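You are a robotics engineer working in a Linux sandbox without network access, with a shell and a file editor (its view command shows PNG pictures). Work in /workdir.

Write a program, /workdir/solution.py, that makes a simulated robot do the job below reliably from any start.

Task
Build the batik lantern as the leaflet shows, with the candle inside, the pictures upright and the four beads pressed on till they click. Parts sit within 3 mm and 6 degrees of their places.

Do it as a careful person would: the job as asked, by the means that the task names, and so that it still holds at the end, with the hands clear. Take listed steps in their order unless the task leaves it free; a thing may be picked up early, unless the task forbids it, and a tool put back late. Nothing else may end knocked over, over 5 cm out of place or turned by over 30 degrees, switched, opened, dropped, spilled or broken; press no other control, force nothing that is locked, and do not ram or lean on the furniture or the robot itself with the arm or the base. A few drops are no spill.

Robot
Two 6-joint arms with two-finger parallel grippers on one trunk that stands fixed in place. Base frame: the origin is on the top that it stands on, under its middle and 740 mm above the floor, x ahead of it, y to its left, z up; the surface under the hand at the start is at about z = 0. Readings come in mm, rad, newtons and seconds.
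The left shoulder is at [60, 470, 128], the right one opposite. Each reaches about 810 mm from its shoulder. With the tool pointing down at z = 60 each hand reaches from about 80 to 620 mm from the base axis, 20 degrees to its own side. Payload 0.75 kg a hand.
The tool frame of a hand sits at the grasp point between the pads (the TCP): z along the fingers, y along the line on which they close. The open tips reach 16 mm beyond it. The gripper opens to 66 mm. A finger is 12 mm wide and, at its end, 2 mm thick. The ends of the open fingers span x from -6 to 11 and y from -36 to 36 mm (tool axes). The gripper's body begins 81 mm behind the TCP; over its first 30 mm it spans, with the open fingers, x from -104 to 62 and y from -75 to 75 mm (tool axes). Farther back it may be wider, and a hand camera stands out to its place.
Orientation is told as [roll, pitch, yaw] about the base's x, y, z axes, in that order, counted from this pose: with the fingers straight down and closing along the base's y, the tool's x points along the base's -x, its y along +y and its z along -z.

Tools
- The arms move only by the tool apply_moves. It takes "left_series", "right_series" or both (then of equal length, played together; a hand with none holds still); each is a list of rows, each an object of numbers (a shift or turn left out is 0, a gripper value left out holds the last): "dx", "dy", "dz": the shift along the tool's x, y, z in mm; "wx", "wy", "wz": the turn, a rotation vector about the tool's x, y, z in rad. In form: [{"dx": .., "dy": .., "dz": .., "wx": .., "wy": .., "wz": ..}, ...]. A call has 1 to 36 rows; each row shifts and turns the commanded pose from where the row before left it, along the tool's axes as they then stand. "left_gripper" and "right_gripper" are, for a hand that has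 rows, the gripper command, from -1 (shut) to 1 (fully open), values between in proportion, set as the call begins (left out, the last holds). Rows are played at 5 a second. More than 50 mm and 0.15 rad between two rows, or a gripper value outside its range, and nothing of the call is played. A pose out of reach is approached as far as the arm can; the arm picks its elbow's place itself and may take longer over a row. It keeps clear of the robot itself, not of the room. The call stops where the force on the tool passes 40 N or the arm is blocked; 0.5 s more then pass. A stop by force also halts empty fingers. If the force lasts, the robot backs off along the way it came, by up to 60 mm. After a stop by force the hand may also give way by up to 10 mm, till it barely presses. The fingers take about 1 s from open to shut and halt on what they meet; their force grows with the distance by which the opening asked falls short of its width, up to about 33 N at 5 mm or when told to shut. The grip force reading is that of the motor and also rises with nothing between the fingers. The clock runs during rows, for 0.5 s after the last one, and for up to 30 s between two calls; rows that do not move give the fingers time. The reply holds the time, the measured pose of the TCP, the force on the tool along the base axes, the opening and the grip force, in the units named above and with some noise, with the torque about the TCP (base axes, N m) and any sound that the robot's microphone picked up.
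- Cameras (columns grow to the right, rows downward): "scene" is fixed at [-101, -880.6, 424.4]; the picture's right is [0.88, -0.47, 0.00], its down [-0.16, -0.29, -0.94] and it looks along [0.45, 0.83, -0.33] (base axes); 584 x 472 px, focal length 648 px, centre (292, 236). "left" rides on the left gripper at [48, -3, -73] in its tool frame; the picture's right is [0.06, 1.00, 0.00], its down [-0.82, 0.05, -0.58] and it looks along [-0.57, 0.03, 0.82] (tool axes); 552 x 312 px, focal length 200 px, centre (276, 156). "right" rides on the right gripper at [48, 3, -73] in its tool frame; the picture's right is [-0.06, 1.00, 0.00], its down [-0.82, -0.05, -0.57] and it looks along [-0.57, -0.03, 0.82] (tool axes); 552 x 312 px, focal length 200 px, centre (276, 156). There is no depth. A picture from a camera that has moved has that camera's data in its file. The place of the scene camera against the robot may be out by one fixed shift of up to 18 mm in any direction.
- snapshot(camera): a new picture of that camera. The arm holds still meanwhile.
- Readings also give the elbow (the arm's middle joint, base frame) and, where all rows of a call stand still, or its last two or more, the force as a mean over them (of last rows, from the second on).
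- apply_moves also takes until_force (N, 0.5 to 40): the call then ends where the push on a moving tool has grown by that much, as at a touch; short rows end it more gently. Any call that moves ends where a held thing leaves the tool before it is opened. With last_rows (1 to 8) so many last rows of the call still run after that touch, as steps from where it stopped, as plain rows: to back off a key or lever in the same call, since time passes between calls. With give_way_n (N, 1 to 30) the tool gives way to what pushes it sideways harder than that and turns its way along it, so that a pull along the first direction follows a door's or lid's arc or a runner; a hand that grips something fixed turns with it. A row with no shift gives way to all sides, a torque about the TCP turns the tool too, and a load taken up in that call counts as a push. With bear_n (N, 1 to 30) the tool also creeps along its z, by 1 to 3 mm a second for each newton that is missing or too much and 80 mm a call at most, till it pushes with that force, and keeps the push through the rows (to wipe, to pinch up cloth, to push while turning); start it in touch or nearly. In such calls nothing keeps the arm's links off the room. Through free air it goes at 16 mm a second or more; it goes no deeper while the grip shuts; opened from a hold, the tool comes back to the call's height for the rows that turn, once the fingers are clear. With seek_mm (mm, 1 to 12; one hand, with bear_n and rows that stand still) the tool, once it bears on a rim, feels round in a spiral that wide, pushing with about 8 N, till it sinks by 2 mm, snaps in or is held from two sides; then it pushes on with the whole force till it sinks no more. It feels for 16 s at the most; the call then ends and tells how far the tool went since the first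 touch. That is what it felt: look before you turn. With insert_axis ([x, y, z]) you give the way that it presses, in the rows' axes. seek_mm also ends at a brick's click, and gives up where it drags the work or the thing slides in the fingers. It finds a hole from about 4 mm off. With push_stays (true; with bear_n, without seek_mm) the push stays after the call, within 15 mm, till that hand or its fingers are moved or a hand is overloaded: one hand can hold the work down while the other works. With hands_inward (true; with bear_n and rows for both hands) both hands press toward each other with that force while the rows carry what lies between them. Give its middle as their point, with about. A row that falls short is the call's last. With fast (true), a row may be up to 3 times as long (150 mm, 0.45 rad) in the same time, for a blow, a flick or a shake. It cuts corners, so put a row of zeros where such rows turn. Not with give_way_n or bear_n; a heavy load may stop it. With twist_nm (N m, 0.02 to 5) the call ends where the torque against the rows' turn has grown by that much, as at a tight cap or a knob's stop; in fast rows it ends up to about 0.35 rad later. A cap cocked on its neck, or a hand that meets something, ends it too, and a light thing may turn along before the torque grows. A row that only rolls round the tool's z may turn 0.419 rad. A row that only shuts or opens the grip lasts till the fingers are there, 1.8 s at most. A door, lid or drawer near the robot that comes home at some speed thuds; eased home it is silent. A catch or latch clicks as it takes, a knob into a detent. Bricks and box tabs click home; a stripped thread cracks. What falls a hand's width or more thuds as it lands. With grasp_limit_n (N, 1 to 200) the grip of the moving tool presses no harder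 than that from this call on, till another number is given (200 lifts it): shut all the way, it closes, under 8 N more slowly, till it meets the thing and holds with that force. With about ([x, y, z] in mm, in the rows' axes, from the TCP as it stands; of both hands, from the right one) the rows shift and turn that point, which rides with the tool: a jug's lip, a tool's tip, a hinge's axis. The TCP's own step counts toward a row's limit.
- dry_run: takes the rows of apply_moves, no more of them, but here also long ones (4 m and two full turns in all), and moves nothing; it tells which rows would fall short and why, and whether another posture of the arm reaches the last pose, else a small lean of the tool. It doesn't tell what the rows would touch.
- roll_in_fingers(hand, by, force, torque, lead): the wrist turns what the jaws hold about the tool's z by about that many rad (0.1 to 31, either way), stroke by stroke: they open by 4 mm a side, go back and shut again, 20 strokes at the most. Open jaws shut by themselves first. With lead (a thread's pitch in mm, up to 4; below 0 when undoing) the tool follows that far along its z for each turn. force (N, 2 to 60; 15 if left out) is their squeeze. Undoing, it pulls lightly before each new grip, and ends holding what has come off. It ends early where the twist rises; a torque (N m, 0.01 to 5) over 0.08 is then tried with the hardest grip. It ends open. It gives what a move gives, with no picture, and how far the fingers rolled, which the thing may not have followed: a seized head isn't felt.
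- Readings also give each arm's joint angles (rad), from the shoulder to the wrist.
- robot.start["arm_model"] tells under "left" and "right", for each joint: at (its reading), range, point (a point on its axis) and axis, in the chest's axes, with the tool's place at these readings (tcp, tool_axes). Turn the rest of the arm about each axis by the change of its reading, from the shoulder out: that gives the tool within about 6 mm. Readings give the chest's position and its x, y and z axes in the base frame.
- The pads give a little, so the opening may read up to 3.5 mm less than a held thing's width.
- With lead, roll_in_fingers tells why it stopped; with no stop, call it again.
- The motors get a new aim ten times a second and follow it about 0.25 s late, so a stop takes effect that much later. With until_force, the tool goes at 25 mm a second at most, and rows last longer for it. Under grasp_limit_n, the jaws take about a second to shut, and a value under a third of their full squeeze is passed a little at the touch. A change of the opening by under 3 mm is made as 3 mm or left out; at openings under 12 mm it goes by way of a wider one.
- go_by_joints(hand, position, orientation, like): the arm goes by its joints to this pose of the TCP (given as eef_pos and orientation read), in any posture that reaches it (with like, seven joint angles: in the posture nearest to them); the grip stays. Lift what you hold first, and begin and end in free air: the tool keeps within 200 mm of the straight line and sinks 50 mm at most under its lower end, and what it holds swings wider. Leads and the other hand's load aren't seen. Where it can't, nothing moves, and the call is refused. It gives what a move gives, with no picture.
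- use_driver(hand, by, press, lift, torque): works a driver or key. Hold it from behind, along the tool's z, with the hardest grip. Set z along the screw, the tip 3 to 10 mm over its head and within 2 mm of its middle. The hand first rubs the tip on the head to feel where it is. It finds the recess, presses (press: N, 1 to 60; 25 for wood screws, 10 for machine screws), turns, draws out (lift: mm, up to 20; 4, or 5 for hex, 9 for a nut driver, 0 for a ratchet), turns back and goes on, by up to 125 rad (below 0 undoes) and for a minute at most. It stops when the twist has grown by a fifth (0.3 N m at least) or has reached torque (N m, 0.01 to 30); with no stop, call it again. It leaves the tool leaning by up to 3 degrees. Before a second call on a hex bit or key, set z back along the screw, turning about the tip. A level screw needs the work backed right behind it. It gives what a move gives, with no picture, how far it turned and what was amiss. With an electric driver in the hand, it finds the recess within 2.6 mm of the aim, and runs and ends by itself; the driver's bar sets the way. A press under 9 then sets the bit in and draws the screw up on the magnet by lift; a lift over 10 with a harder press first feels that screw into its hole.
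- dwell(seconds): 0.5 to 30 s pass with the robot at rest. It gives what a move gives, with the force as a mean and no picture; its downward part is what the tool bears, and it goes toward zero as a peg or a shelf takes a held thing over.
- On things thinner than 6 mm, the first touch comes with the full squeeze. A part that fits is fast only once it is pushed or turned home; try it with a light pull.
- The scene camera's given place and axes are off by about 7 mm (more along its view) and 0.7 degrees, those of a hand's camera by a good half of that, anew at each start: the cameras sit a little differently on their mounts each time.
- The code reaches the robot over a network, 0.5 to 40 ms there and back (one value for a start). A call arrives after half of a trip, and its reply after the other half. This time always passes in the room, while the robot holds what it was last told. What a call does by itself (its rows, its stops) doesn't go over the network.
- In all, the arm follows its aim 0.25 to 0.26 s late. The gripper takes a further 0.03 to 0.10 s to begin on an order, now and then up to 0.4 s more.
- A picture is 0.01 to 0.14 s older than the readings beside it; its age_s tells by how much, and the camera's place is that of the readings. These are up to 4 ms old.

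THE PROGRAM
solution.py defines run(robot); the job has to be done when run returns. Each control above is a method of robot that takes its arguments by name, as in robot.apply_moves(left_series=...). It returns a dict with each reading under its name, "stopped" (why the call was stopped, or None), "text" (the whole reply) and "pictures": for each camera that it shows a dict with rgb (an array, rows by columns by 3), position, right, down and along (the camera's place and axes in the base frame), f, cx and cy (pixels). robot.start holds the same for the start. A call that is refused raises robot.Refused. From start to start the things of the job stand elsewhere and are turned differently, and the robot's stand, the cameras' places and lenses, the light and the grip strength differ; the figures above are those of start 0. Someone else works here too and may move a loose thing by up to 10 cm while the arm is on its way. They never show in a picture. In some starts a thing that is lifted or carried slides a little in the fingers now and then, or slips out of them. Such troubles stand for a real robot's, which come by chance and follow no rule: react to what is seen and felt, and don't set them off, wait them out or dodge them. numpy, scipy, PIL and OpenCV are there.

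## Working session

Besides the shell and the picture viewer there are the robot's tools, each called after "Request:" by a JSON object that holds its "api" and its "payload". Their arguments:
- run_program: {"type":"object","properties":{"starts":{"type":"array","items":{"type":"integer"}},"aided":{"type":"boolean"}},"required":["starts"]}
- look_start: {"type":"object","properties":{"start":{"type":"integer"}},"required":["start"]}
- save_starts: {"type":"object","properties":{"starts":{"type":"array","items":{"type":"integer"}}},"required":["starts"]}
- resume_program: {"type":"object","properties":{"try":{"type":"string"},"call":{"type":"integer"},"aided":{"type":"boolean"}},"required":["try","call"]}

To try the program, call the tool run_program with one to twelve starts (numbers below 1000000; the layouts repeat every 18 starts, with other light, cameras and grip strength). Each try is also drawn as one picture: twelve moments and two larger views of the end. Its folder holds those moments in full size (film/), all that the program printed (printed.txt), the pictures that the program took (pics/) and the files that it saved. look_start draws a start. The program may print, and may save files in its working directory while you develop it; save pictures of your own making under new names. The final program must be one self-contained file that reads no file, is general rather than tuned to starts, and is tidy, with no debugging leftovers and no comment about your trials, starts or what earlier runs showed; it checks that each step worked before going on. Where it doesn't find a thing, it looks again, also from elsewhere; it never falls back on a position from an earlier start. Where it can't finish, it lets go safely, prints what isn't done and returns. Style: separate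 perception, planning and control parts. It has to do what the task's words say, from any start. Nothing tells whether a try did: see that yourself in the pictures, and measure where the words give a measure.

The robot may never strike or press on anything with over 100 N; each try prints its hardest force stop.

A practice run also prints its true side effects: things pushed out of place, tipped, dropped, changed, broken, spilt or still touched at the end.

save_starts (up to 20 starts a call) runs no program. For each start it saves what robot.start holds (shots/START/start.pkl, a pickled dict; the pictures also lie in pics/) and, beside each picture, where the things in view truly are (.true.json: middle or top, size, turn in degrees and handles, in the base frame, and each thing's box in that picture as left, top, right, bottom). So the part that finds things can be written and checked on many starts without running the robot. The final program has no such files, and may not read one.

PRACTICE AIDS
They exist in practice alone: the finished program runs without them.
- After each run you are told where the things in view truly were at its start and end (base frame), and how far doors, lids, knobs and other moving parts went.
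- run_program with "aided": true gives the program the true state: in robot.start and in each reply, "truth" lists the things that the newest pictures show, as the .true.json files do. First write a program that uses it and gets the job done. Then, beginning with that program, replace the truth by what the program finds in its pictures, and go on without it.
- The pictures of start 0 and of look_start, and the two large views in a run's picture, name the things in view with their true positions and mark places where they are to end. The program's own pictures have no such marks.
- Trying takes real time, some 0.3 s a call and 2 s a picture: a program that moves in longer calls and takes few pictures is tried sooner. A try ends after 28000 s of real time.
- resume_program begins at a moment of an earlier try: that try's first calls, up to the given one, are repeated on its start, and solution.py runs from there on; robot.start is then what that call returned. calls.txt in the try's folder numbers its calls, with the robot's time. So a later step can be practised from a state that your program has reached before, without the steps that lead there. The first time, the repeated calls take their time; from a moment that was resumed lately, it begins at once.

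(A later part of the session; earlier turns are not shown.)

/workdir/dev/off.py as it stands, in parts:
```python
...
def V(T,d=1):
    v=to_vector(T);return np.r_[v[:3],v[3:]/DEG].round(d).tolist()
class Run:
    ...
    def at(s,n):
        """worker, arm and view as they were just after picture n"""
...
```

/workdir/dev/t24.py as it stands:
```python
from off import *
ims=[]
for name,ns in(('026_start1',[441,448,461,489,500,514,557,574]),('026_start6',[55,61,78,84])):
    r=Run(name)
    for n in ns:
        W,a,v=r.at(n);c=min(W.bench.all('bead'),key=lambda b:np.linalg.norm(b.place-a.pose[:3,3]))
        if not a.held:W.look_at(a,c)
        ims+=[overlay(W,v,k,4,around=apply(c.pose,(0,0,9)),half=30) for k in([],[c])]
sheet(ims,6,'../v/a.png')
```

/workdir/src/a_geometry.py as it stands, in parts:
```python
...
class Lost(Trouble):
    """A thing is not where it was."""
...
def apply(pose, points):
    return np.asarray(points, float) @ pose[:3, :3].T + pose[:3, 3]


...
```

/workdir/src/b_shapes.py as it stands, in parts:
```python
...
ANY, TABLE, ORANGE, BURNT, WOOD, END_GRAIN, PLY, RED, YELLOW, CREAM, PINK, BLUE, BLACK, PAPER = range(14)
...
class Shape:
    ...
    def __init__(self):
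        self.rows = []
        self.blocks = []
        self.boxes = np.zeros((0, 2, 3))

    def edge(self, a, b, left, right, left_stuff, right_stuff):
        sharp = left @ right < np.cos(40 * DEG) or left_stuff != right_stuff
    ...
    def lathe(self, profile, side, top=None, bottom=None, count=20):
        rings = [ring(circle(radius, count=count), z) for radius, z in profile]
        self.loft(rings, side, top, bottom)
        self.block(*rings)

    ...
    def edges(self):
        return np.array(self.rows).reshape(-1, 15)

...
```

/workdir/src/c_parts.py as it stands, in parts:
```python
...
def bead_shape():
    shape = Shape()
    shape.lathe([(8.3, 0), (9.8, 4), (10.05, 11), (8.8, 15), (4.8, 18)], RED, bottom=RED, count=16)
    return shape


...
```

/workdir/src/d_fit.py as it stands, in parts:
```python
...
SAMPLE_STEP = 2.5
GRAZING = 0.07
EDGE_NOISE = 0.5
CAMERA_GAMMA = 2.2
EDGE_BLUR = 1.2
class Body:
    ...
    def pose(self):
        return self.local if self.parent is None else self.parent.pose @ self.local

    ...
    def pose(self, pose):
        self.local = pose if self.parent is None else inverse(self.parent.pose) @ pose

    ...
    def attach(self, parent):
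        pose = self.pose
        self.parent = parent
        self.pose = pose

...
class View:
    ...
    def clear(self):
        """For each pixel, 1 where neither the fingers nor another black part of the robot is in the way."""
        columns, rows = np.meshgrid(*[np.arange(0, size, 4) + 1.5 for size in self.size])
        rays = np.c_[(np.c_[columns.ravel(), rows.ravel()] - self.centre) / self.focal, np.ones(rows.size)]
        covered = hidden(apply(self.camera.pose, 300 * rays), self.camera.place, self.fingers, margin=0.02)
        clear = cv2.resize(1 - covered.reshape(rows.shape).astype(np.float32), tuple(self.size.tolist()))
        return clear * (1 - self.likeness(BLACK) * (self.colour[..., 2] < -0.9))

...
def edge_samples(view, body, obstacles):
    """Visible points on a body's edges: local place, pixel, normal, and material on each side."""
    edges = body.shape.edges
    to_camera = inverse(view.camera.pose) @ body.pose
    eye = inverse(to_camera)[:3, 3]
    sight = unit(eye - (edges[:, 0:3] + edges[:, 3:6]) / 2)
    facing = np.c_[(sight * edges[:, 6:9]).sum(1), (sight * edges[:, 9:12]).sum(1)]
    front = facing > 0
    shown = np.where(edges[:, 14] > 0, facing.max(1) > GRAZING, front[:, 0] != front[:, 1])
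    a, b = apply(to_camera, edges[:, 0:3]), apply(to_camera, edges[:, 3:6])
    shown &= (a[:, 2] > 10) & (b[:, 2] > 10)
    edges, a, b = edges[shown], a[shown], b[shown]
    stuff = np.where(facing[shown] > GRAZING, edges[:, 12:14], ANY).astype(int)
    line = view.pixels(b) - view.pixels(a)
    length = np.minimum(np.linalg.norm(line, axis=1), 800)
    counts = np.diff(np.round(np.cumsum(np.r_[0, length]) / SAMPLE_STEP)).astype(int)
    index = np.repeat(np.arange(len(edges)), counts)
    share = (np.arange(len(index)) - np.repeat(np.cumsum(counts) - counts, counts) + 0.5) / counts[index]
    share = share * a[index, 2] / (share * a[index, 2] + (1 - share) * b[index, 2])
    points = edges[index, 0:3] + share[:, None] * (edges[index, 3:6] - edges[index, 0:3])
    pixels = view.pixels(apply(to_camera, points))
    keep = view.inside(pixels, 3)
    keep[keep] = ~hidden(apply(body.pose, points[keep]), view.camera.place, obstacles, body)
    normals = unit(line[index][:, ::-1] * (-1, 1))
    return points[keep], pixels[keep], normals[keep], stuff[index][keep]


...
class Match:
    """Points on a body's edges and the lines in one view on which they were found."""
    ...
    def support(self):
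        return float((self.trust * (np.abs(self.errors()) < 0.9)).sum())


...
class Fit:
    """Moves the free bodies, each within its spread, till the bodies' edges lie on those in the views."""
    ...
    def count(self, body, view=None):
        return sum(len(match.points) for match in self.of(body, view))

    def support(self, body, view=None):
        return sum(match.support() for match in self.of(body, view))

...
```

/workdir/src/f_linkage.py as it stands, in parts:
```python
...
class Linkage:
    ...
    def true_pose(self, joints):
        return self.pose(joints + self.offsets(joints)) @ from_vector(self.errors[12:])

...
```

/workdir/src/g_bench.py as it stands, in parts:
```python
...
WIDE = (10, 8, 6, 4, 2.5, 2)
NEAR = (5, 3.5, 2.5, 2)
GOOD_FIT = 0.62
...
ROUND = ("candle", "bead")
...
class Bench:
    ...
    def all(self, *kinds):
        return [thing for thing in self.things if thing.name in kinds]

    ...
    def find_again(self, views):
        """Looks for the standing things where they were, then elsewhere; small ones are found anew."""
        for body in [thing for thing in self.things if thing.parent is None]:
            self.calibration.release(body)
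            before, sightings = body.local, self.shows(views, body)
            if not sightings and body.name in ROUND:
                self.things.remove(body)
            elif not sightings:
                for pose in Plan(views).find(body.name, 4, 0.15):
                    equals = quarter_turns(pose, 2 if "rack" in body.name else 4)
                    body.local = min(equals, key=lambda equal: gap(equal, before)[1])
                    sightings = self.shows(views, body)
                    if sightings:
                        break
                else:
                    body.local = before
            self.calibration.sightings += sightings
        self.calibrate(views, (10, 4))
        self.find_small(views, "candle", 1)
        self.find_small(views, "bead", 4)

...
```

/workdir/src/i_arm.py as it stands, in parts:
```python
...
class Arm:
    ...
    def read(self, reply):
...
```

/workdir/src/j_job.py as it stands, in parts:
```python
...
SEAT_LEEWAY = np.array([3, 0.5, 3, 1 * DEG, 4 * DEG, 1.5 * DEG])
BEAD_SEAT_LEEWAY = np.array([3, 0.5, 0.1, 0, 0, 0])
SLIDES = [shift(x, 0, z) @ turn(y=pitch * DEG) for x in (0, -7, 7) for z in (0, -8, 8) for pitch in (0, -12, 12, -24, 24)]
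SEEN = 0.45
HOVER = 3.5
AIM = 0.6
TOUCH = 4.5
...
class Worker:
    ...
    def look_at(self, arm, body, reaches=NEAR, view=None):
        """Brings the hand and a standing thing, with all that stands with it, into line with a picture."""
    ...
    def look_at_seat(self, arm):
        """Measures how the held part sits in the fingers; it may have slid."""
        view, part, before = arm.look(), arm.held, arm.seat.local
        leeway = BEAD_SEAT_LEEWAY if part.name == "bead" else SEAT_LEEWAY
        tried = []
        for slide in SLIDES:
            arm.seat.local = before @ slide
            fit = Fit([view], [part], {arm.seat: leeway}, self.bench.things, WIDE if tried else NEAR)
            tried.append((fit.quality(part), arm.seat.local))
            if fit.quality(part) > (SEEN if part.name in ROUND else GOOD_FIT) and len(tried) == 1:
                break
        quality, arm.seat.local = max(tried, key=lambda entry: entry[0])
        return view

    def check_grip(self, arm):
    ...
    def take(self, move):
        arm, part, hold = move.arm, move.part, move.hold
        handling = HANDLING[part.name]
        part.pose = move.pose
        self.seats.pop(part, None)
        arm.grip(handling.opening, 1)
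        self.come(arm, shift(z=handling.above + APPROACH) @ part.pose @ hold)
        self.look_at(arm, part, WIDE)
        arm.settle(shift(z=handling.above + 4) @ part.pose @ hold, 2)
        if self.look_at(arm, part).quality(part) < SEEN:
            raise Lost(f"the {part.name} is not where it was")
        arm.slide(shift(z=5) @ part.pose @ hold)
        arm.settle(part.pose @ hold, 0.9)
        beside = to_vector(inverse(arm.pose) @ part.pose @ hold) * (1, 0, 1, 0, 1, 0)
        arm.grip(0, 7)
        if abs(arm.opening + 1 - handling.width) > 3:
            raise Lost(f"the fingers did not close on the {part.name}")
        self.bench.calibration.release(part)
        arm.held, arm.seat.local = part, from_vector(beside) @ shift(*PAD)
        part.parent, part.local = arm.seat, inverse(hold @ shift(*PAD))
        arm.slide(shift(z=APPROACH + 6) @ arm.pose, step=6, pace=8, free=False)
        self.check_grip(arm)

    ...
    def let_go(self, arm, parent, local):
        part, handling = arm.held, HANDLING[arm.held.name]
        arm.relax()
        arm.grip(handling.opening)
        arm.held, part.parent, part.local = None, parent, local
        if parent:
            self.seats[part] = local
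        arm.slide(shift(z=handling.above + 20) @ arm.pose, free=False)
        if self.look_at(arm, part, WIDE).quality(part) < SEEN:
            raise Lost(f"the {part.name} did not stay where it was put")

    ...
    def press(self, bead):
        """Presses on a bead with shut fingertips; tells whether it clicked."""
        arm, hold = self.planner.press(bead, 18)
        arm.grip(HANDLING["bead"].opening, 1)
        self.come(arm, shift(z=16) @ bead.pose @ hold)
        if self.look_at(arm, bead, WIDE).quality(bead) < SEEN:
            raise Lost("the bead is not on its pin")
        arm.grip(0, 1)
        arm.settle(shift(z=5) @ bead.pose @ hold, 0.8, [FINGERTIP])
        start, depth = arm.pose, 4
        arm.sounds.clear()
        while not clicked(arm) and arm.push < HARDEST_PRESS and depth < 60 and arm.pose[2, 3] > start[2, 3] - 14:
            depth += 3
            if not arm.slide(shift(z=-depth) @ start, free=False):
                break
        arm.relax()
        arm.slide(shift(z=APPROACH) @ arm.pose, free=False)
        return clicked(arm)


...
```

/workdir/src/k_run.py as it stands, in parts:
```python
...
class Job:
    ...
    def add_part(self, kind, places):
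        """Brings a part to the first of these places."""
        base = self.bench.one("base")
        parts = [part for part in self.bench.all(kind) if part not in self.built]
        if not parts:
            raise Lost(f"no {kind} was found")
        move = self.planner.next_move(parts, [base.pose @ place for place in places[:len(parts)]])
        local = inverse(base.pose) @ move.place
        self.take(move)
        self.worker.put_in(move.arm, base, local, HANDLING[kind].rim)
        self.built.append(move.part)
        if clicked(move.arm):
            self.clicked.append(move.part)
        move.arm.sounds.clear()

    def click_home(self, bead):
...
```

View /workdir/v/a.png

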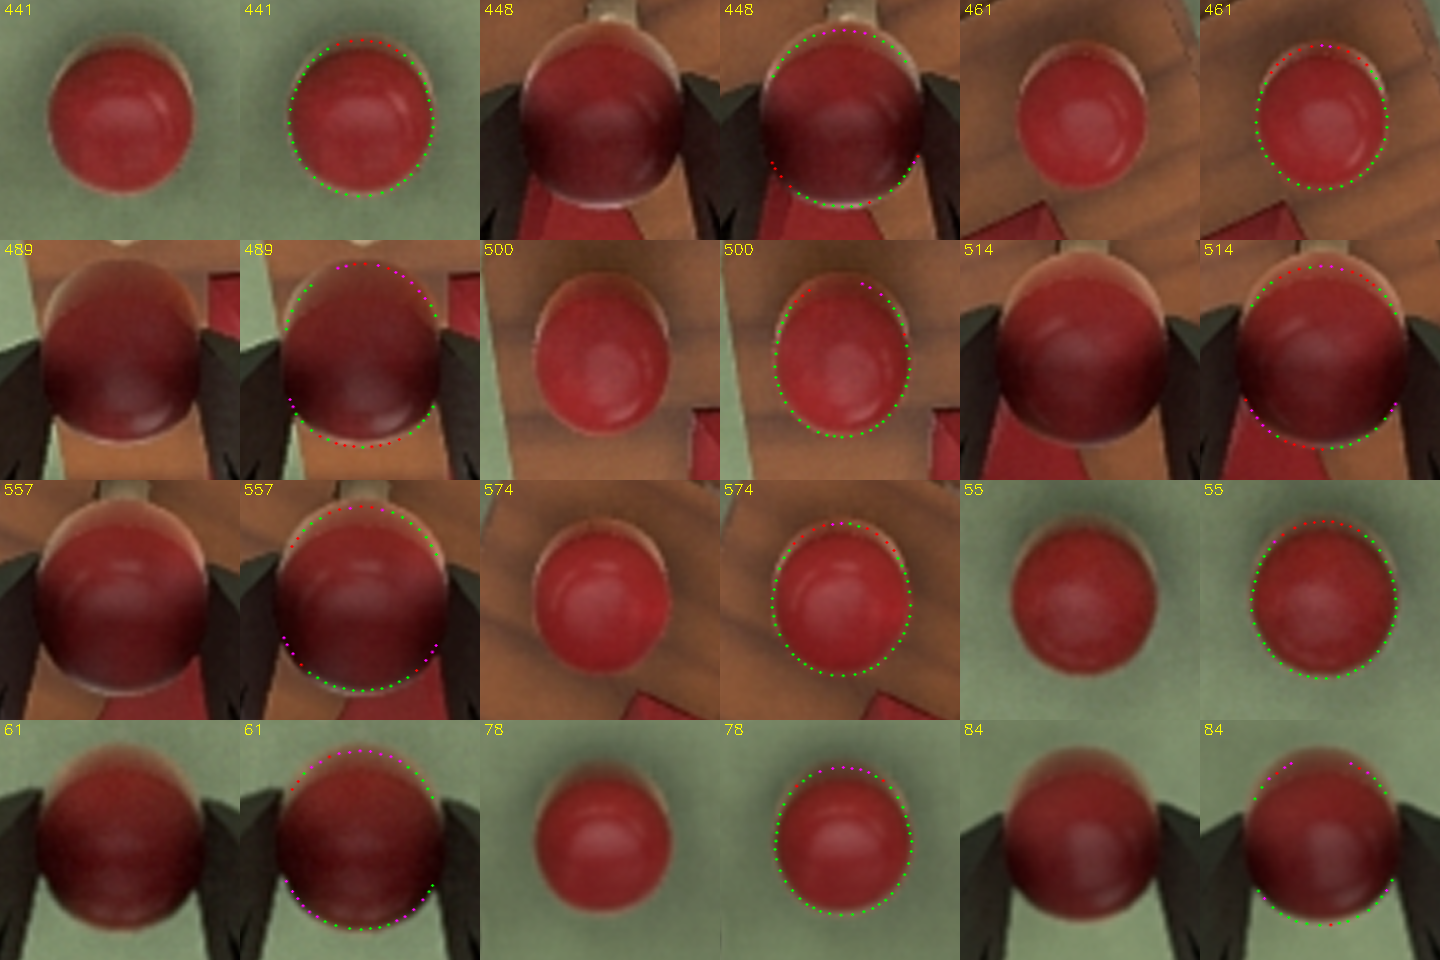

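```bash
cd /workdir && python - <<'E'
def sub(f,a,b):
    s=open(f).read();assert a in s,(f,a);open(f,'w').write(s.replace(a,b))
sub('src/b_shapes.py','''        self.boxes = np.zeros((0, 2, 3))
''','''        self.boxes = np.zeros((0, 2, 3))
        self.glossy_below = -np.inf
''')
sub('src/c_parts.py','''    shape.lathe([(8.3, 0), (9.8, 4), (10.05, 11), (8.8, 15), (4.8, 18)], RED, bottom=RED, count=16)
''','''    shape.lathe([(8.3, 0), (9.8, 4), (10.05, 11), (8.8, 15), (4.6, 18)], RED, bottom=RED, count=16)
    shape.glossy_below = 5
''')
sub('src/d_fit.py','''    a, b = apply(to_camera, edges[:, 0:3]), apply''','''    if np.linalg.norm(eye) < MIRROR_RANGE:
        shown &= np.maximum(edges[:, 2], edges[:, 5]) > body.shape.glossy_below
    a, b = apply(to_camera, edges[:, 0:3]), apply''')
sub('src/d_fit.py','''GRAZING = 0.07
''','''GRAZING = 0.07
MIRROR_RANGE = 170.0    # from nearer, a glossy foot shows what it mirrors instead of its own colour
''')
sub('src/j_job.py','''        leeway = BEAD_SEAT_LEEWAY if part.name == "bead" else SEAT_LEEWAY
        tried = []
        for slide in SLIDES:
            arm.seat.local = before @ slide
            fit = Fit([view], [part], {arm.seat: leeway}, self.bench.things, WIDE if tried else NEAR)
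            tried.append((fit.quality(part), arm.seat.local))
            if fit.quality(part) > (SEEN if part.name in ROUND else GOOD_FIT) and len(tried) == 1:
                break
        quality, arm.seat.local = max(tried, key=lambda entry: entry[0])
        return view
''','''        leeway = BEAD_SEAT_LEEWAY if part.name == "bead" else SEAT_LEEWAY
        best = Fit([view], [part], {arm.seat: leeway}, self.bench.things, NEAR).quality(part), arm.seat.local
        for slide in SLIDES if best[0] < GOOD_FIT and part.name != "bead" else []:
            arm.seat.local = before @ slide
            quality = Fit([view], [part], {arm.seat: leeway}, self.bench.things, WIDE).quality(part)
            if quality - 0.1 > best[0]:
                best = quality - 0.1, arm.seat.local
        arm.seat.local = best[1]
        return view
''')
sub('src/j_job.py','''        if self.look_at(arm, part, WIDE).quality(part) < SEEN:
            raise Lost(f"the {part.name} did not stay where it was put")''','''        if self.look_at(arm, part, WIDE).quality(part) < GONE:
            part.attach(None)
            raise Lost(f"the {part.name} did not stay where it was put")''')
sub('src/j_job.py','SEEN = 0.45\n','SEEN = 0.45\nGONE = 0.25\n')
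sub('src/j_job.py','''        if self.look_at(arm, bead, WIDE).quality(bead) < SEEN:''','''        if self.look_at(arm, bead, WIDE).quality(bead) < GONE:''')
sub('src/j_job.py','''        self.seats.pop(part, None)
''','''        self.seats.pop(part, None)
        arm.sounds.clear()
''')
sub('src/k_run.py','''        move.arm.sounds.clear()
''','')
sub('src/g_bench.py','''            elif not sightings:''','''            elif not sightings and body.name in TEMPLATES:''')
E
cd dev; python t24.py; python - <<'E'
from off import *
for name,ns in(('026_start1',[77,79,85,100,439,441,448,461,476,489,500,505,514,549,557,574]),('026_start6',[52,55,61,74,78,84,116,118,124,136])):
    r=Run(name)
    for n in ns:
        W,a,v=r.at(n);c=min(W.bench.all('bead','candle'),key=lambda b:np.linalg.norm(b.place-a.pose[:3,3]))
        if a.held:
            b=a.seat.local;W.look_at_seat(a);m=Match(v,c,[*W.bench.things,*v.fingers],2);print(n,c.name,'seat',V(b),V(a.seat.local),round(m.support()),len(m.points))
        else:
            f=W.look_at(a,c,WIDE);print(n,c.name,round(f.quality(c),2),f.count(c),'z slack %.1f'%(a.pose[2,3]-a.linkage.true_pose(a.joints)[2,3]))
E
```

```text
77 candle 0.91 97 z slack 0.1
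79 candle 0.86 114 z slack 0.1
85 candle seat [3.6, 0.0, 11.8, 0.0, 0.2, 0.0] [2.8, 0.0, 14.2, -0.2, 1.7, -0.1] 129 146
100 candle 0.91 77 z slack 0.2
439 bead 0.83 25 z slack 0.3
441 bead 0.86 32 z slack 0.3
448 bead seat [3.7, 0.0, 12.2, 0.0, 0.0, 0.0] [4.0, 0.0, 12.2, 0.0, 0.0, 0.0] 14 20
461 bead 0.84 28 z slack -0.2
476 bead 0.83 27 z slack 0.4
489 bead seat [4.7, 0.0, 13.4, 0.0, 0.2, 0.0] [5.4, 0.2, 13.4, -0.0, 0.2, 0.0] 16 22
500 bead 0.84 28 z slack -0.2
505 bead 0.83 26 z slack -0.4
514 bead seat [3.2, 0.0, 11.9, 0.0, 0.0, 0.0] [3.8, 0.3, 11.9, -0.0, 0.0, 0.0] 13 22
549 bead 0.84 27 z slack -0.7
557 bead seat [4.1, 0.0, 11.9, 0.0, 0.2, 0.0] [4.0, 0.2, 11.9, -0.0, 0.2, 0.0] 13 19
574 bead 0.83 30 z slack -0.9
52 bead 0.83 28 z slack -0.1
55 bead 0.76 32 z slack -0.0
61 bead seat [2.9, 0.0, 12.2, 0.0, -0.1, 0.0] [2.5, 0.2, 12.2, -0.0, -0.1, 0.0] 7 19
74 bead 0.83 27 z slack -0.3
78 bead 0.81 30 z slack -0.2
84 bead seat [4.1, 0.0, 12.6, 0.0, 0.0, 0.0] [4.5, 0.0, 12.6, -0.0, 0.0, 0.0] 13 18
116 candle 0.94 94 z slack -0.6
118 candle 0.84 109 z slack -1.1
124 candle seat [3.7, 0.0, 11.8, 0.0, -0.0, 0.0] [3.5, -0.1, 8.3, -0.1, 1.4, 0.0] 107 146
136 candle 0.86 72 z slack -0.2
```

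Request:
{"api": "run_program", "payload": {"starts": [0,2,3,4,5,7,8,11], "aided": true}}

```text
start 0: the program ran to its end; ended at 951 s after 638 calls; force stops 0; side effects: none; picture: runs/027_start0/film.png
truly, at the start (base frame, mm): lantern base middle [411.0, 47.0, 9.0], turned -91.0 degrees; battery candle middle [200.0, 1.0, 25.0], turned -45.0 degrees; grooved post middle [337.0, 321.0, 72.0], turned -89.0 degrees; grooved post middle [338.0, 266.0, 72.0], turned 1.0 degrees; grooved post middle [339.0, 211.0, 72.0], turned -89.0 degrees; grooved post middle [340.0, 156.0, 72.0], turned -179.0 degrees; flower pane middle [340.0, -341.0, 58.0], turned -99.0 degrees; flower pane middle [376.0, -448.0, 58.0], turned -99.0 degrees; fish pane middle [323.0, -440.0, 58.0], turned -99.0 degrees; fish pane middle [393.0, -350.0, 58.0], turned -99.0 degrees; lantern roof middle [308.0, -164.0, 22.0], turned -61.0 degrees; corner bead middle [128.0, 146.0, 9.0], turned 14.0 degrees; corner bead middle [406.0, 209.0, 9.0], turned 6.0 degrees; corner bead middle [231.0, 170.0, 9.0], turned 73.0 degrees; corner bead middle [63.0, 328.0, 9.0], turned 114.0 degrees; post rack middle [338.0, 238.0, 8.0], turned -89.0 degrees
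truly, at the end (base frame, mm): lantern base middle [216.0, -34.0, 9.0], turned -74.0 degrees; grooved post middle [268.0, -63.0, 72.0], turned 106.0 degrees; grooved post middle [187.0, -86.0, 72.0], turned 16.0 degrees; grooved post middle [164.0, -5.0, 72.0], turned -74.0 degrees; grooved post middle [245.0, 18.0, 72.0], turned -164.0 degrees; flower pane middle [228.0, -74.0, 70.0], turned -164.0 degrees; fish pane middle [176.0, -46.0, 70.0], turned -74.0 degrees; lantern roof middle [216.0, -33.0, 145.0], turned 16.0 degrees; corner bead middle [268.0, -63.0, 138.0], turned 28.0 degrees; corner bead middle [245.0, 18.0, 138.0], turned -91.0 degrees; corner bead middle [187.0, -86.0, 138.0], turned 57.0 degrees; corner bead middle [164.0, -5.0, 138.0], turned 148.0 degrees; pane rack middle [357.0, -395.0, 12.0], turned -100.0 degrees; post rack middle [337.0, 239.0, 8.0], turned -89.0 degrees
The lantern is built.

start 2: the program ran to its end; ended at 1063 s after 689 calls; force stops 0; side effects: none; picture: runs/027_start2/film.png
truly, at the start (base frame, mm): lantern base middle [137.0, -17.0, 9.0], turned -5.0 degrees; grooved post middle [293.0, 454.0, 72.0], turned -78.0 degrees; grooved post middle [304.0, 400.0, 72.0], turned 12.0 degrees; grooved post middle [316.0, 346.0, 72.0], turned -78.0 degrees; grooved post middle [327.0, 293.0, 72.0], turned -168.0 degrees; flower pane middle [331.0, -247.0, 58.0], turned -93.0 degrees; flower pane middle [380.0, -350.0, 58.0], turned -93.0 degrees; fish pane middle [326.0, -347.0, 58.0], turned -93.0 degrees; fish pane middle [385.0, -250.0, 58.0], turned -93.0 degrees; lantern roof middle [340.0, -42.0, 22.0], turned -106.0 degrees; corner bead middle [271.0, 150.0, 9.0], turned 67.0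 degrees; corner bead middle [343.0, 119.0, 9.0], turned -51.0 degrees; corner bead middle [138.0, 169.0, 9.0], turned -148.0 degrees; corner bead middle [234.0, 108.0, 9.0], turned -35.0 degrees; pane rack middle [356.0, -299.0, 12.0], turned -93.0 degrees; leaflet middle [566.0, 13.0, 133.0], turned -96.0 degrees
truly, at the end (base frame, mm): lantern base middle [204.0, -47.0, 9.0], turned -1.0 degrees; grooved post middle [161.0, -88.0, 72.0], turned -1.0 degrees; grooved post middle [163.0, -4.0, 72.0], turned -91.0 degrees; grooved post middle [247.0, -6.0, 72.0], turned 179.0 degrees; flower pane middle [205.0, -5.0, 70.0], turned 179.0 degrees; lantern roof middle [204.0, -47.0, 145.0], turned -1.0 degrees; corner bead middle [247.0, -6.0, 138.0], turned -23.0 degrees; corner bead middle [163.0, -4.0, 138.0], turned -76.0 degrees; corner bead middle [246.0, -90.0, 138.0], turned -167.0 degrees; corner bead middle [161.0, -88.0, 138.0], turned -56.0 degrees; post rack middle [307.0, 374.0, 8.0], turned -78.0 degrees; pane rack middle [357.0, -299.0, 12.0], turned -93.0 degrees
Trouble: the roof is not where it was.
The lantern is built.

start 3: the program ran to its end; ended at 1147 s after 713 calls; force stops 0; side effects: none; picture: runs/027_start3/film.png
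truly, at the start (base frame, mm): lantern base middle [87.0, -171.0, 9.0], turned -150.0 degrees; battery candle middle [134.0, 277.0, 25.0], turned -150.0 degrees; grooved post middle [401.0, 231.0, 72.0], turned -91.0 degrees; grooved post middle [400.0, 176.0, 72.0], turned -1.0 degrees; grooved post middle [399.0, 121.0, 72.0], turned -91.0 degrees; grooved post middle [398.0, 66.0, 72.0], turned 179.0 degrees; flower pane middle [459.0, -239.0, 58.0], turned -107.0 degrees; flower pane middle [480.0, -351.0, 58.0], turned -107.0 degrees; fish pane middle [429.0, -335.0, 58.0], turned -107.0 degrees; fish pane middle [510.0, -256.0, 58.0], turned -107.0 degrees; lantern roof middle [459.0, -78.0, 22.0], turned 179.0 degrees; corner bead middle [250.0, 73.0, 9.0], turned 98.0 degrees; corner bead middle [278.0, 156.0, 9.0], turned 50.0 degrees; corner bead middle [377.0, 388.0, 9.0], turned -159.0 degrees; corner bead middle [195.0, 401.0, 9.0], turned 75.0 degrees
truly, at the end (base frame, mm): lantern base middle [208.0, -47.0, 9.0], turned -80.0 degrees; battery candle middle [207.0, -48.0, 31.0], turned -158.0 degrees; grooved post middle [242.0, 1.0, 72.0], turned -170.0 degrees; grooved post middle [104.0, -106.0, 19.0], turned -172.0 degrees; grooved post middle [101.0, -23.0, 20.0], turned -83.0 degrees; grooved post middle [257.0, -81.0, 72.0], turned 100.0 degrees; flower pane middle [250.0, -40.0, 70.0], turned -79.0 degrees; flower pane middle [99.0, -65.0, 19.0], turned -82.0 degrees; fish pane middle [193.0, -96.0, 86.0], turned -162.0 degrees; fish pane middle [516.0, -256.0, 58.0], turned -109.0 degrees; lantern roof middle [459.0, -78.0, 22.0], turned 179.0 degrees; corner bead middle [190.0, 114.0, 9.0], turned 100.0 degrees; corner bead middle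 [278.0, 156.0, 9.0], turned 50.0 degrees; corner bead middle [377.0, 388.0, 9.0], turned -159.0 degrees; corner bead middle [195.0, 401.0, 9.0], turned 75.0 degrees; pane rack middle [473.0, -295.0, 12.0], turned -109.0 degrees
Trouble: the bead is not where it was.
Trouble: the base is not where it was.
Trouble: the base is not where it was.
Trouble: the base is not where it was.
Trouble: the base is not where it was.
Stopped: the base is not where it was.
Not done: 1 x fish pane not in place; 1 x roof not in place; 4 x bead not in place

start 4: the program ran to its end; ended at 854 s after 541 calls; force stops 0; side effects: none; picture: runs/027_start4/film.png
truly, at the start (base frame, mm): lantern base middle [63.0, 141.0, 9.0], turned 72.0 degrees; battery candle middle [439.0, -34.0, 25.0], turned 31.0 degrees; grooved post middle [302.0, 185.0, 72.0], turned -75.0 degrees; grooved post middle [317.0, 132.0, 72.0], turned 15.0 degrees; grooved post middle [332.0, 79.0, 72.0], turned -75.0 degrees; grooved post middle [346.0, 26.0, 72.0], turned -165.0 degrees; flower pane middle [314.0, -345.0, 58.0], turned -88.0 degrees; flower pane middle [371.0, -444.0, 58.0], turned -88.0 degrees; fish pane middle [317.0, -445.0, 58.0], turned -88.0 degrees; fish pane middle [368.0, -344.0, 58.0], turned -88.0 degrees; lantern roof middle [310.0, -150.0, 22.0], turned -141.0 degrees; corner bead middle [446.0, 288.0, 9.0], turned 47.0 degrees; corner bead middle [321.0, 397.0, 9.0], turned -121.0 degrees; corner bead middle [454.0, 152.0, 9.0], turned 68.0 degrees; corner bead middle [377.0, -37.0, 9.0], turned 39.0 degrees; post rack middle [324.0, 105.0, 8.0], turned -75.0 degrees
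truly, at the end (base frame, mm): lantern base middle [187.0, -51.0, 9.0], turned 0.0 degrees; grooved post middle [229.0, -10.0, 72.0], turned 179.0 degrees; grooved post middle [145.0, -93.0, 72.0], turned 0.0 degrees; grooved post middle [145.0, -9.0, 72.0], turned -90.0 degrees; flower pane middle [188.0, -9.0, 70.0], turned 179.0 degrees; fish pane middle [145.0, -51.0, 70.0], turned -90.0 degrees; lantern roof middle [187.0, -52.0, 145.0], turned -90.0 degrees; corner bead middle [145.0, -9.0, 138.0], turned 23.0 degrees; corner bead middle [229.0, -10.0, 138.0], turned 147.0 degrees; corner bead middle [229.0, -94.0, 138.0], turned 3.0 degrees; corner bead middle [145.0, -93.0, 138.0], turned 25.0 degrees; pane rack middle [342.0, -395.0, 12.0], turned -88.0 degrees; post rack middle [325.0, 104.0, 8.0], turned -75.0 degrees
The lantern is built.

start 5: the program ran to its end; ended at 863 s after 524 calls; force stops 0; side effects: none; picture: runs/027_start5/film.png
truly, at the start (base frame, mm): lantern base middle [376.0, 100.0, 9.0], turned -135.0 degrees; battery candle middle [397.0, -64.0, 25.0], turned 174.0 degrees; grooved post middle [330.0, 432.0, 72.0], turned -105.0 degrees; grooved post middle [317.0, 379.0, 72.0], turned -15.0 degrees; grooved post middle [303.0, 326.0, 72.0], turned -105.0 degrees; grooved post middle [289.0, 272.0, 72.0], turned 165.0 degrees; flower pane middle [266.0, -86.0, 58.0], turned -117.0 degrees; flower pane middle [268.0, -200.0, 58.0], turned -117.0 degrees; fish pane middle [220.0, -175.0, 58.0], turned -117.0 degrees; fish pane middle [314.0, -111.0, 58.0], turned -117.0 degrees; lantern roof middle [128.0, 128.0, 22.0], turned 160.0 degrees; corner bead middle [245.0, 513.0, 9.0], turned 9.0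 degrees; corner bead middle [407.0, 473.0, 9.0], turned 117.0 degrees; corner bead middle [212.0, 369.0, 9.0], turned 85.0 degrees; pane rack middle [267.0, -143.0, 12.0], turned -117.0 degrees; post rack middle [310.0, 352.0, 8.0], turned -105.0 degrees
truly, at the end (base frame, mm): lantern base middle [168.0, -35.0, 9.0], turned 90.0 degrees; grooved post middle [210.0, 8.0, 72.0], turned -179.0 degrees; grooved post middle [126.0, 7.0, 72.0], turned -90.0 degrees; grooved post middle [126.0, -77.0, 72.0], turned 0.0 degrees; flower pane middle [168.0, 7.0, 70.0], turned -179.0 degrees; fish pane middle [126.0, -36.0, 70.0], turned -90.0 degrees; lantern roof middle [168.0, -35.0, 145.0], turned 91.0 degrees; corner bead middle [210.0, 8.0, 138.0], turned -125.0 degrees; corner bead middle [126.0, -77.0, 138.0], turned -35.0 degrees; corner bead middle [210.0, -76.0, 138.0], turned 50.0 degrees; corner bead middle [126.0, 6.0, 138.0], turned -51.0 degrees; post rack middle [309.0, 352.0, 8.0], turned -105.0 degrees; pane rack middle [267.0, -145.0, 12.0], turned -117.0 degrees
The lantern is built.

start 7: the program ran to its end; ended at 561 s after 251 calls; force stops 0; side effects: none; picture: runs/027_start7/film.png
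truly, at the start (base frame, mm): lantern base middle [390.0, -173.0, 9.0], turned 32.0 degrees; battery candle middle [106.0, 279.0, 25.0], turned 4.0 degrees; grooved post middle [349.0, 200.0, 72.0], turned -92.0 degrees; grooved post middle [348.0, 145.0, 72.0], turned -2.0 degrees; grooved post middle [346.0, 90.0, 72.0], turned -92.0 degrees; grooved post middle [344.0, 35.0, 72.0], turned 178.0 degrees; flower pane middle [469.0, -334.0, 58.0], turned -116.0 degrees; flower pane middle [473.0, -448.0, 58.0], turned -116.0 degrees; fish pane middle [424.0, -424.0, 58.0], turned -116.0 degrees; fish pane middle [517.0, -358.0, 58.0], turned -116.0 degrees; lantern roof middle [140.0, -264.0, 22.0], turned -57.0 degrees; corner bead middle [206.0, 22.0, 9.0], turned -80.0 degrees; corner bead middle [151.0, 17.0, 9.0], turned -19.0 degrees; corner bead middle [467.0, 132.0, 9.0], turned 96.0 degrees; corner bead middle [261.0, 157.0, 9.0], turned -60.0 degrees; post rack middle [347.0, 118.0, 8.0], turned -92.0 degrees
truly, at the end (base frame, mm): lantern base middle [387.0, -172.0, 9.0], turned 30.0 degrees; battery candle middle [106.0, 279.0, 25.0], turned 4.0 degrees; grooved post middle [349.0, 200.0, 72.0], turned -92.0 degrees; grooved post middle [348.0, 145.0, 72.0], turned -2.0 degrees; grooved post middle [346.0, 90.0, 72.0], turned -92.0 degrees; grooved post middle [344.0, 35.0, 72.0], turned 178.0 degrees; flower pane middle [469.0, -334.0, 58.0], turned -116.0 degrees; flower pane middle [473.0, -448.0, 58.0], turned -116.0 degrees; fish pane middle [424.0, -424.0, 58.0], turned -116.0 degrees; fish pane middle [517.0, -358.0, 58.0], turned -116.0 degrees; lantern roof middle [140.0, -264.0, 22.0], turned -57.0 degrees; corner bead middle [176.0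, 127.0, 9.0], turned 98.0 degrees; corner bead middle [158.0, 199.0, 9.0], turned -118.0 degrees; corner bead middle [467.0, 132.0, 9.0], turned 96.0 degrees; corner bead middle [261.0, 157.0, 9.0], turned -60.0 degrees; pane rack middle [471.0, -391.0, 12.0], turned -116.0 degrees
Trouble: the bead is not where it was.
Trouble: the base slipped out of the fingers.
Trouble: the base is not where it was.
Trouble: the base is not where it was.
Stopped: the base is not where it was.
Not done: 1 x candle not in place; 4 x post not in place; 2 x flower pane not in place; 2 x fish pane not in place; 1 x roof not in place; 4 x bead not in place

start 8: the program ran to its end; ended at 875 s after 535 calls; force stops 0; side effects: none; picture: runs/027_start8/film.png
truly, at the start (base frame, mm): lantern base middle [291.0, -70.0, 9.0], turned 28.0 degrees; battery candle middle [464.0, 91.0, 25.0], turned 1.0 degrees; grooved post middle [334.0, 241.0, 72.0], turned -92.0 degrees; grooved post middle [332.0, 186.0, 72.0], turned -2.0 degrees; grooved post middle [330.0, 131.0, 72.0], turned -92.0 degrees; grooved post middle [328.0, 76.0, 72.0], turned 178.0 degrees; flower pane middle [388.0, -291.0, 58.0], turned -75.0 degrees; flower pane middle [466.0, -374.0, 58.0], turned -75.0 degrees; fish pane middle [414.0, -387.0, 58.0], turned -75.0 degrees; fish pane middle [441.0, -277.0, 58.0], turned -75.0 degrees; lantern roof middle [159.0, -310.0, 22.0], turned 47.0 degrees; corner bead middle [115.0, -36.0, 9.0], turned -93.0 degrees; corner bead middle [69.0, 262.0, 9.0], turned 162.0 degrees; corner bead middle [353.0, 334.0, 9.0], turned -98.0 degrees; post rack middle [331.0, 159.0, 8.0], turned -92.0 degrees; pane rack middle [427.0, -332.0, 12.0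], turned -75.0 degrees
truly, at the end (base frame, mm): lantern base middle [213.0, -31.0, 9.0], turned 15.0 degrees; grooved post middle [183.0, -82.0, 72.0], turned 15.0 degrees; grooved post middle [162.0, -1.0, 72.0], turned -76.0 degrees; grooved post middle [264.0, -61.0, 72.0], turned 105.0 degrees; flower pane middle [172.0, -41.0, 70.0], turned -75.0 degrees; fish pane middle [224.0, -71.0, 70.0], turned 14.0 degrees; lantern roof middle [213.0, -31.0, 145.0], turned 15.0 degrees; corner bead middle [183.0, -82.0, 138.0], turned -13.0 degrees; corner bead middle [162.0, -1.0, 138.0], turned -159.0 degrees; corner bead middle [353.0, 334.0, 9.0], turned -98.0 degrees; corner bead middle [106.0, 6.0, 9.0], turned 83.0 degrees; pane rack middle [425.0, -334.0, 12.0], turned -76.0 degrees; post rack middle [330.0, 160.0, 8.0], turned -92.0 degrees
Trouble: there is no free way for the arm.
Trouble: the bead is not where it was.
Trouble: no hand can bring the bead to its place.
Trouble: no hand can bring the bead to its place.
Trouble: no hand can bring the bead to its place.
Stopped: no hand can bring the bead to its place.
Not done: 2 x bead not in place

start 11: the program ran to its end; ended at 247 s after 119 calls; force stops 0; side effects: none; picture: runs/027_start11/film.png
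truly, at the start (base frame, mm): lantern base middle [169.0, -55.0, 9.0], turned 169.0 degrees; battery candle middle [31.0, 97.0, 25.0], turned 57.0 degrees; grooved post middle [164.0, 279.0, 72.0], turned -75.0 degrees; grooved post middle [178.0, 226.0, 72.0], turned 15.0 degrees; grooved post middle [192.0, 173.0, 72.0], turned -75.0 degrees; grooved post middle [206.0, 120.0, 72.0], turned -165.0 degrees; flower pane middle [201.0, -222.0, 58.0], turned -80.0 degrees; flower pane middle [272.0, -311.0, 58.0], turned -80.0 degrees; fish pane middle [219.0, -320.0, 58.0], turned -80.0 degrees; fish pane middle [254.0, -212.0, 58.0], turned -80.0 degrees; lantern roof middle [344.0, -22.0, 22.0], turned -126.0 degrees; corner bead middle [207.0, 60.0, 9.0], turned 79.0 degrees; corner bead middle [67.0, 330.0, 9.0], turned 33.0 degrees; corner bead middle [297.0, 149.0, 9.0], turned -10.0 degrees; corner bead middle [312.0, 406.0, 9.0], turned 123.0 degrees; pane rack middle [237.0, -266.0, 12.0], turned -80.0 degrees
truly, at the end (base frame, mm): lantern base middle [212.0, -21.0, 9.0], turned 119.0 degrees; battery candle middle [31.0, 97.0, 25.0], turned 57.0 degrees; grooved post middle [164.0, 279.0, 72.0], turned -75.0 degrees; grooved post middle [178.0, 226.0, 72.0], turned 15.0 degrees; grooved post middle [192.0, 173.0, 72.0], turned -75.0 degrees; grooved post middle [206.0, 120.0, 72.0], turned -165.0 degrees; flower pane middle [201.0, -222.0, 58.0], turned -80.0 degrees; flower pane middle [272.0, -311.0, 58.0], turned -80.0 degrees; fish pane middle [219.0, -320.0, 58.0], turned -80.0 degrees; fish pane middle [254.0, -212.0, 58.0], turned -80.0 degrees; lantern roof middle [370.0, 49.0, 22.0], turned -126.0 degrees; corner bead middle [297.0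, 202.0, 9.0], turned -103.0 degrees; corner bead middle [67.0, 330.0, 9.0], turned 33.0 degrees; corner bead middle [297.0, 149.0, 9.0], turned -10.0 degrees; pane rack middle [237.0, -266.0, 12.0], turned -80.0 degrees; post rack middle [185.0, 199.0, 8.0], turned -75.0 degrees
Trouble: there is no free way for the arm.
Trouble: there is no free way for the arm.
Trouble: there is no free way for the arm.
Trouble: there is no free way for the arm.
Stopped: there is no free way for the arm.
Not done: 1 x candle not in place; 4 x post not in place; 2 x flower pane not in place; 2 x fish pane not in place; 1 x roof not in place; 4 x bead not in place
```

```bash
cd /workdir; grep -h END runs/027_start*/trace.txt | cut -c1-200; grep -n "TAKE\|TROUBLE\|HEARD\|STOP\|OUT OF" runs/027_start3/trace.txt | cut -c1-170; awk '/TAKE fish/{f=1} f' runs/027_start3/trace.txt | head -50 | cut -c1-420
```

```text
638 END [] cpu 75 wall 1082
119 END ['1 x candle not in place', '4 x post not in place', '2 x flower pane not in place', '2 x fish pane not in place', '1 x roof not in place', '4 x bead not in place'] cpu 54 wall 334
689 END [] cpu 90 wall 1210
713 END ['1 x fish pane not in place', '1 x roof not in place', '4 x bead not in place'] cpu 116 wall 1297
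541 END [] cpu 81 wall 990
524 END [] cpu 65 wall 1004
251 END ['1 x candle not in place', '4 x post not in place', '2 x flower pane not in place', '2 x fish pane not in place', '1 x roof not in place', '4 x bead not in place'] cpu 139 wall 613
535 END ['2 x bead not in place'] cpu 85 wall 982
3:48 TAKE bead left cost 0.3 tilt 0 [253.0, 73.0] -> [225.0, 150.0]
4:51 TROUBLE load.Lost: the bead is not where it was
7:97 TAKE base right cost 0.3 tilt 0 [88.0, -170.0] -> [215.0, -35.0]
14:115 TAKE candle left cost 1.1 tilt 0 [138.0, 279.0] -> [215.0, -37.0]
24:144 TAKE post left cost 0.3 tilt 0 [402.0, 120.0] -> [166.0, -7.0]
35:177 TAKE post left cost 0.6 tilt 8 [405.0, 175.0] -> [187.0, -88.0]
46:201 TAKE post left cost 0.5 tilt 8 [401.0, 66.0] -> [270.0, -67.0]
57:234 TAKE post left cost 0.3 tilt 0 [405.0, 230.0] -> [248.0, 14.0]
67:262 TAKE flower pane right cost 0.4 tilt 6 [481.0, -352.0] -> [177.0, -48.0]
77:304 TAKE flower pane right cost 0.4 tilt 6 [460.0, -239.0] -> [258.0, -28.0]
90:345 TAKE fish pane right cost 0.4 tilt 6 [428.0, -335.0] -> [228.0, -79.0]
109:434 TAKE fish pane right cost 0.5 tilt 6 [512.0, -256.0] -> [204.0, -5.0]
115:453 TROUBLE load.Lost: the base is not where it was
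123:512 TAKE fish pane right cost 0.5 tilt 6 [513.0, -256.0] -> [205.0, -5.0]
128:530 TROUBLE load.Lost: the base is not where it was
137:592 TAKE fish pane right cost 0.5 tilt 6 [514.0, -257.0] -> [205.0, -5.0]
142:609 TROUBLE load.Lost: the base is not where it was
152:675 TAKE fish pane right cost 0.5 tilt 6 [515.0, -258.0] -> [205.0, -6.0]
345 TAKE fish pane right cost 0.4 tilt 6 [428.0, -335.0] -> [228.0, -79.0]
348     look fish pane q 0.84 0.91 n 241 moved [0.4, -0.2, -0.6, 0.0, 0.1, -0.2] err[1, 0, 0] tilt0
350     look fish pane q 0.93 0.96 n 266 moved [0.2, -0.2, 0.1, 0.0, 0.0, -0.1] err[1, 0, 0] tilt0
357   taken [4.1, 0.0, 12.6, 0.0, 0.2, 0.0] 3.1
360     seat [4.5, -0.0, 12.7, 0.1, 0.2, 0.2] q 0.92 n 123 err[2, 0, 0] tilt1
360     look base q 0.75 0.75 n 443 moved [-0.9, 0.7, -0.4, 0.0, 0.3, -0.0] err[3, 0, 0] tilt0
365     look base q 0.69 0.69 n 392 moved [0.1, -0.9, 2.4, 1.1, 0.0, -0.2] err[-1, -1, -3] tilt3
368     look base q 0.47 0.47 n 436 moved [3.2, -2.0, -1.7, -1.1, -0.5, -2.5] err[2, 2, 0] tilt0
372     look base q 0.74 0.74 n 415 moved [-0.6, -0.4, -0.1, -0.2, 0.3, -0.1] err[3, 2, 0] tilt0
372    aligned 11 [0.2, 0.2, 0.9, -0.3, -0.2, 0.4]
408    LOWER fish pane h 35.9 free 7.2 [(0.7, 0.4, 104.4, 2.7), (0.5, -0.3, 102.2, 2.6), (1.0, 0.6, 99.5, 5.0), (2.1, 1.9, 98.0, 10.8), (2.0, 1.3, 95.5, 10.6), (2.3, 1.8, 95.2, 9.7), (3.5, 2.3, 93.1, 11.1), (3.0, 1.8, 90.5, 8.9), (3.4, 2.0, 87.9, 8.1), (2.4, 1.7, 85.0, 7.2), (2.0, 1.8, 83.0, 6.4), (2.4, 1.9, 81.1, 6.2), (1.7, 1.6, 77.8, 5.7), (1.5, 1.7, 76.4, 5.6), (1.7, 1.4, 73.8, 5.1), (2.1, 2.1, 72.4, 6.1), (2.3, 
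410     seat [4.7, 0.1, 21.6, 3.4, 25.3, 2.3] q 0.55 n 110 err[25, 3, -33] tilt62
410     look base q 0.66 0.66 n 321 moved [4.3, -6.8, 0.2, -0.2, 0.2, -2.0] err[3, 0, 0] tilt0
414     look base q 0.83 0.83 n 277 moved [-0.2, 0.9, -0.5, 0.1, -0.2, 0.1] err[3, 0, 0] tilt0
417     look base q 0.81 0.81 n 270 moved [-0.4, -0.1, 0.1, -0.0, 0.1, -0.0] err[3, 0, 0] tilt0
419     look base q 0.81 0.81 n 268 moved [0.4, -0.3, 0.1, 0.0, -0.1, -0.1] err[3, 0, 0] tilt0
419    aligned 8 [0.4, 0.2, -0.1, 0.2, -0.0, -0.0]
430    LOWER fish pane h 1.5 free 2.5 [(0.1, -0.6, 99.4, 2.2), (-0.5, -0.3, 87.7, 2.1), (-0.2, -0.6, 73.3, 1.9), (1.0, -1.8, 59.3, 2.5), (1.1, -1.0, 45.4, 2.4), (1.0, -1.0, 31.4, 2.0), (1.5, -1.2, 17.5, 2.3), (2.8, -0.3, 5.2, 3.9), (3.0, -0.2, 2.7, 4.8), (3.4, -0.5, 2.4, 5.6), (4.8, 0.1, 1.5, 7.6)]
434     look fish pane q 0.39 0.67 n 691 moved [-0.3, 0.8, 0.4, -0.2, 0.2, -1.3] err[25, 9, -16] tilt40
434 TAKE fish pane right cost 0.5 tilt 6 [512.0, -256.0] -> [204.0, -5.0]
438     look fish pane q 0.82 0.90 n 219 moved [-0.7, -0.1, -1.0, 0.2, 0.1, 0.2] err[1, 0, 0] tilt0
441     look fish pane q 0.91 0.95 n 256 moved [0.2, 0.2, -0.0, 0.1, -0.1, -0.0] err[0, -1, 0] tilt0
445   taken [4.2, 0.0, 12.7, 0.0, -0.0, 0.0] 3.1
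448     seat [4.4, -0.0, 12.0, 0.1, 0.2, 0.1] q 0.89 n 123 err[3, 0, 1] tilt1
448     look base q 0.46 0.46 n 513 moved [0.6, -1.9, 1.7, -0.3, -0.1, 0.6] err[3, 1, 0] tilt0
453 TROUBLE load.Lost: the base is not where it was
496 SURVEY missing [] ['leaflet'] [('base', [212.0, -47.0], 'err[4, 0, 0] tilt0'), ('roof', [462.0, -79.0], 'err[3, -1, 0] tilt0'), ('post rack', [403.0, 148.0], ''), ('pane rack', [471.0, -296.0], 'err[1, -1, 0] tilt0'), ('bead', [282.0, 155.0], 'err[4, -1, 0] tilt0'), ('bead', [382.0, 387.0], 'err[5, -1, 0] tilt0'), ('bead', [200.0, 402.0], 'err[5, 1, 0] tilt0'), ('bead', [194.0, 114.0], 'err[4, 0, 0] tilt0')] [(Tr
498     seat [4.3, -0.0, 12.1, 0.1, 0.1, 0.1] q 0.94 n 124 err[0, -1, -1] tilt1
498     look pane rack q 0.94 0.94 n 84 moved [-0.0, 0.6, -0.8, -0.1, -0.0, 0.0] err[0, -1, 0] tilt0
501     look pane rack q 0.96 0.96 n 117 moved [0.0, 0.2, -0.1, 0.1, -0.1, 0.0] err[0, -1, 0] tilt0
501    aligned 2 [-0.3, 0.1, 0.3, -0.1, -0.2, 0.0]
508    LOWER fish pane h -0.2 free 2.5 [(-0.9, 0.4, 15.6, 2.2), (-0.2, -0.7, 10.6, 2.5), (-0.1, -0.8, 2.1, 2.3), (0.7, -0.9, 0.1, 1.3), (0.9, -1.1, 0.1, 2.4), (1.5, -1.4, -0.1, 6.1), (2.2, -1.7, -0.2, 8.9)]
512     look fish pane q 0.91 0.95 n 236 moved [0.6, -0.8, -0.4, 1.0, 0.3, -0.2] err[1, -1, 0] tilt1
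512 TAKE fish pane right cost 0.5 tilt 6 [513.0, -256.0] -> [205.0, -5.0]
515     look fish pane q 0.88 0.94 n 227 moved [-0.6, 0.7, -0.8, 0.3, 0.2, 0.1] err[0, -1, 0] tilt1
518     look fish pane q 0.94 0.97 n 255 moved [0.3, 0.0, -0.3, 0.0, -0.0, 0.0] err[0, -1, 0] tilt1
527   taken [4.3, 0.0, 10.7, 0.0, -0.1, 0.0] 3.1
530     seat [3.6, -0.0, 11.1, 0.1, -0.1, 0.1] q 0.91 n 126 err[3, 1, 1] tilt1
530 TROUBLE load.Lost: the base is not where it was
573 SURVEY missing [] ['leaflet'] [('base', [212.0, -47.0], 'err[4, 0, 0] tilt0'), ('roof', [462.0, -80.0], 'err[3, -2, 0] tilt0'), ('post rack', [403.0, 148.0], ''), ('pane rack', [472.0, -297.0], 'err[1, -2, 0] tilt0'), ('bead', [282.0, 155.0], 'err[4, -1, 0] tilt0'), ('bead', [382.0, 387.0], 'err[5, -1, 0] tilt0'), ('bead', [200.0, 401.0], 'err[5, 0, 0] tilt0'), ('bead', [194.0, 114.0], 'err[4, 0, 0] tilt0')] [(Tr
575     seat [3.6, -0.0, 11.2, 0.1, -0.1, 0.1] q 0.95 n 126 err[1, -1, -1] tilt2
575     look pane rack q 0.95 0.95 n 88 moved [0.3, 0.7, -0.7, -0.0, -0.0, 0.0] err[1, -1, 0] tilt0
579     look pane rack q 0.95 0.95 n 93 moved [-0.1, 0.1, -0.1, -0.0, 0.1, -0.0] err[0, -1, 0] tilt0
583     look pane rack q 0.96 0.96 n 117 moved [0.0, -0.5, -0.1, -0.1, -0.1, 0.1] err[1, -1, 0] tilt0
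583    aligned 7 [-0.1, -0.1, 0.6, 0.0, 0.0, -0.0]
588    LOWER fish pane h -0.4 free 2.5 [(-0.3, 1.1, 15.0, 1.1), (-1.0, 0.3, 8.4, 1.5), (-0.7, 0.8, 3.3, 2.5), (-0.2, 0.2, -0.3, 6.5), (0.5, -0.7, -0.3, 11.7)]
592     look fish pane q 0.62 0.78 n 274 moved [0.2, 0.4, -0.2, 1.4, -0.0, 0.0] err[1, -1, 0] tilt2
592 TAKE fish pane right cost 0.5 tilt 6 [514.0, -257.0] -> [205.0, -5.0]
595     look fish pane q 0.93 0.97 n 229 moved [0.4, 0.7, -1.1, 0.3, -0.1, -0.0] err[1, 0, 0] tilt2
597     look fish pane q 0.94 0.97 n 257 moved [-0.2, 0.2, 0.2, 0.1, 0.0, -0.1] err[1, 0, 0] tilt2
```

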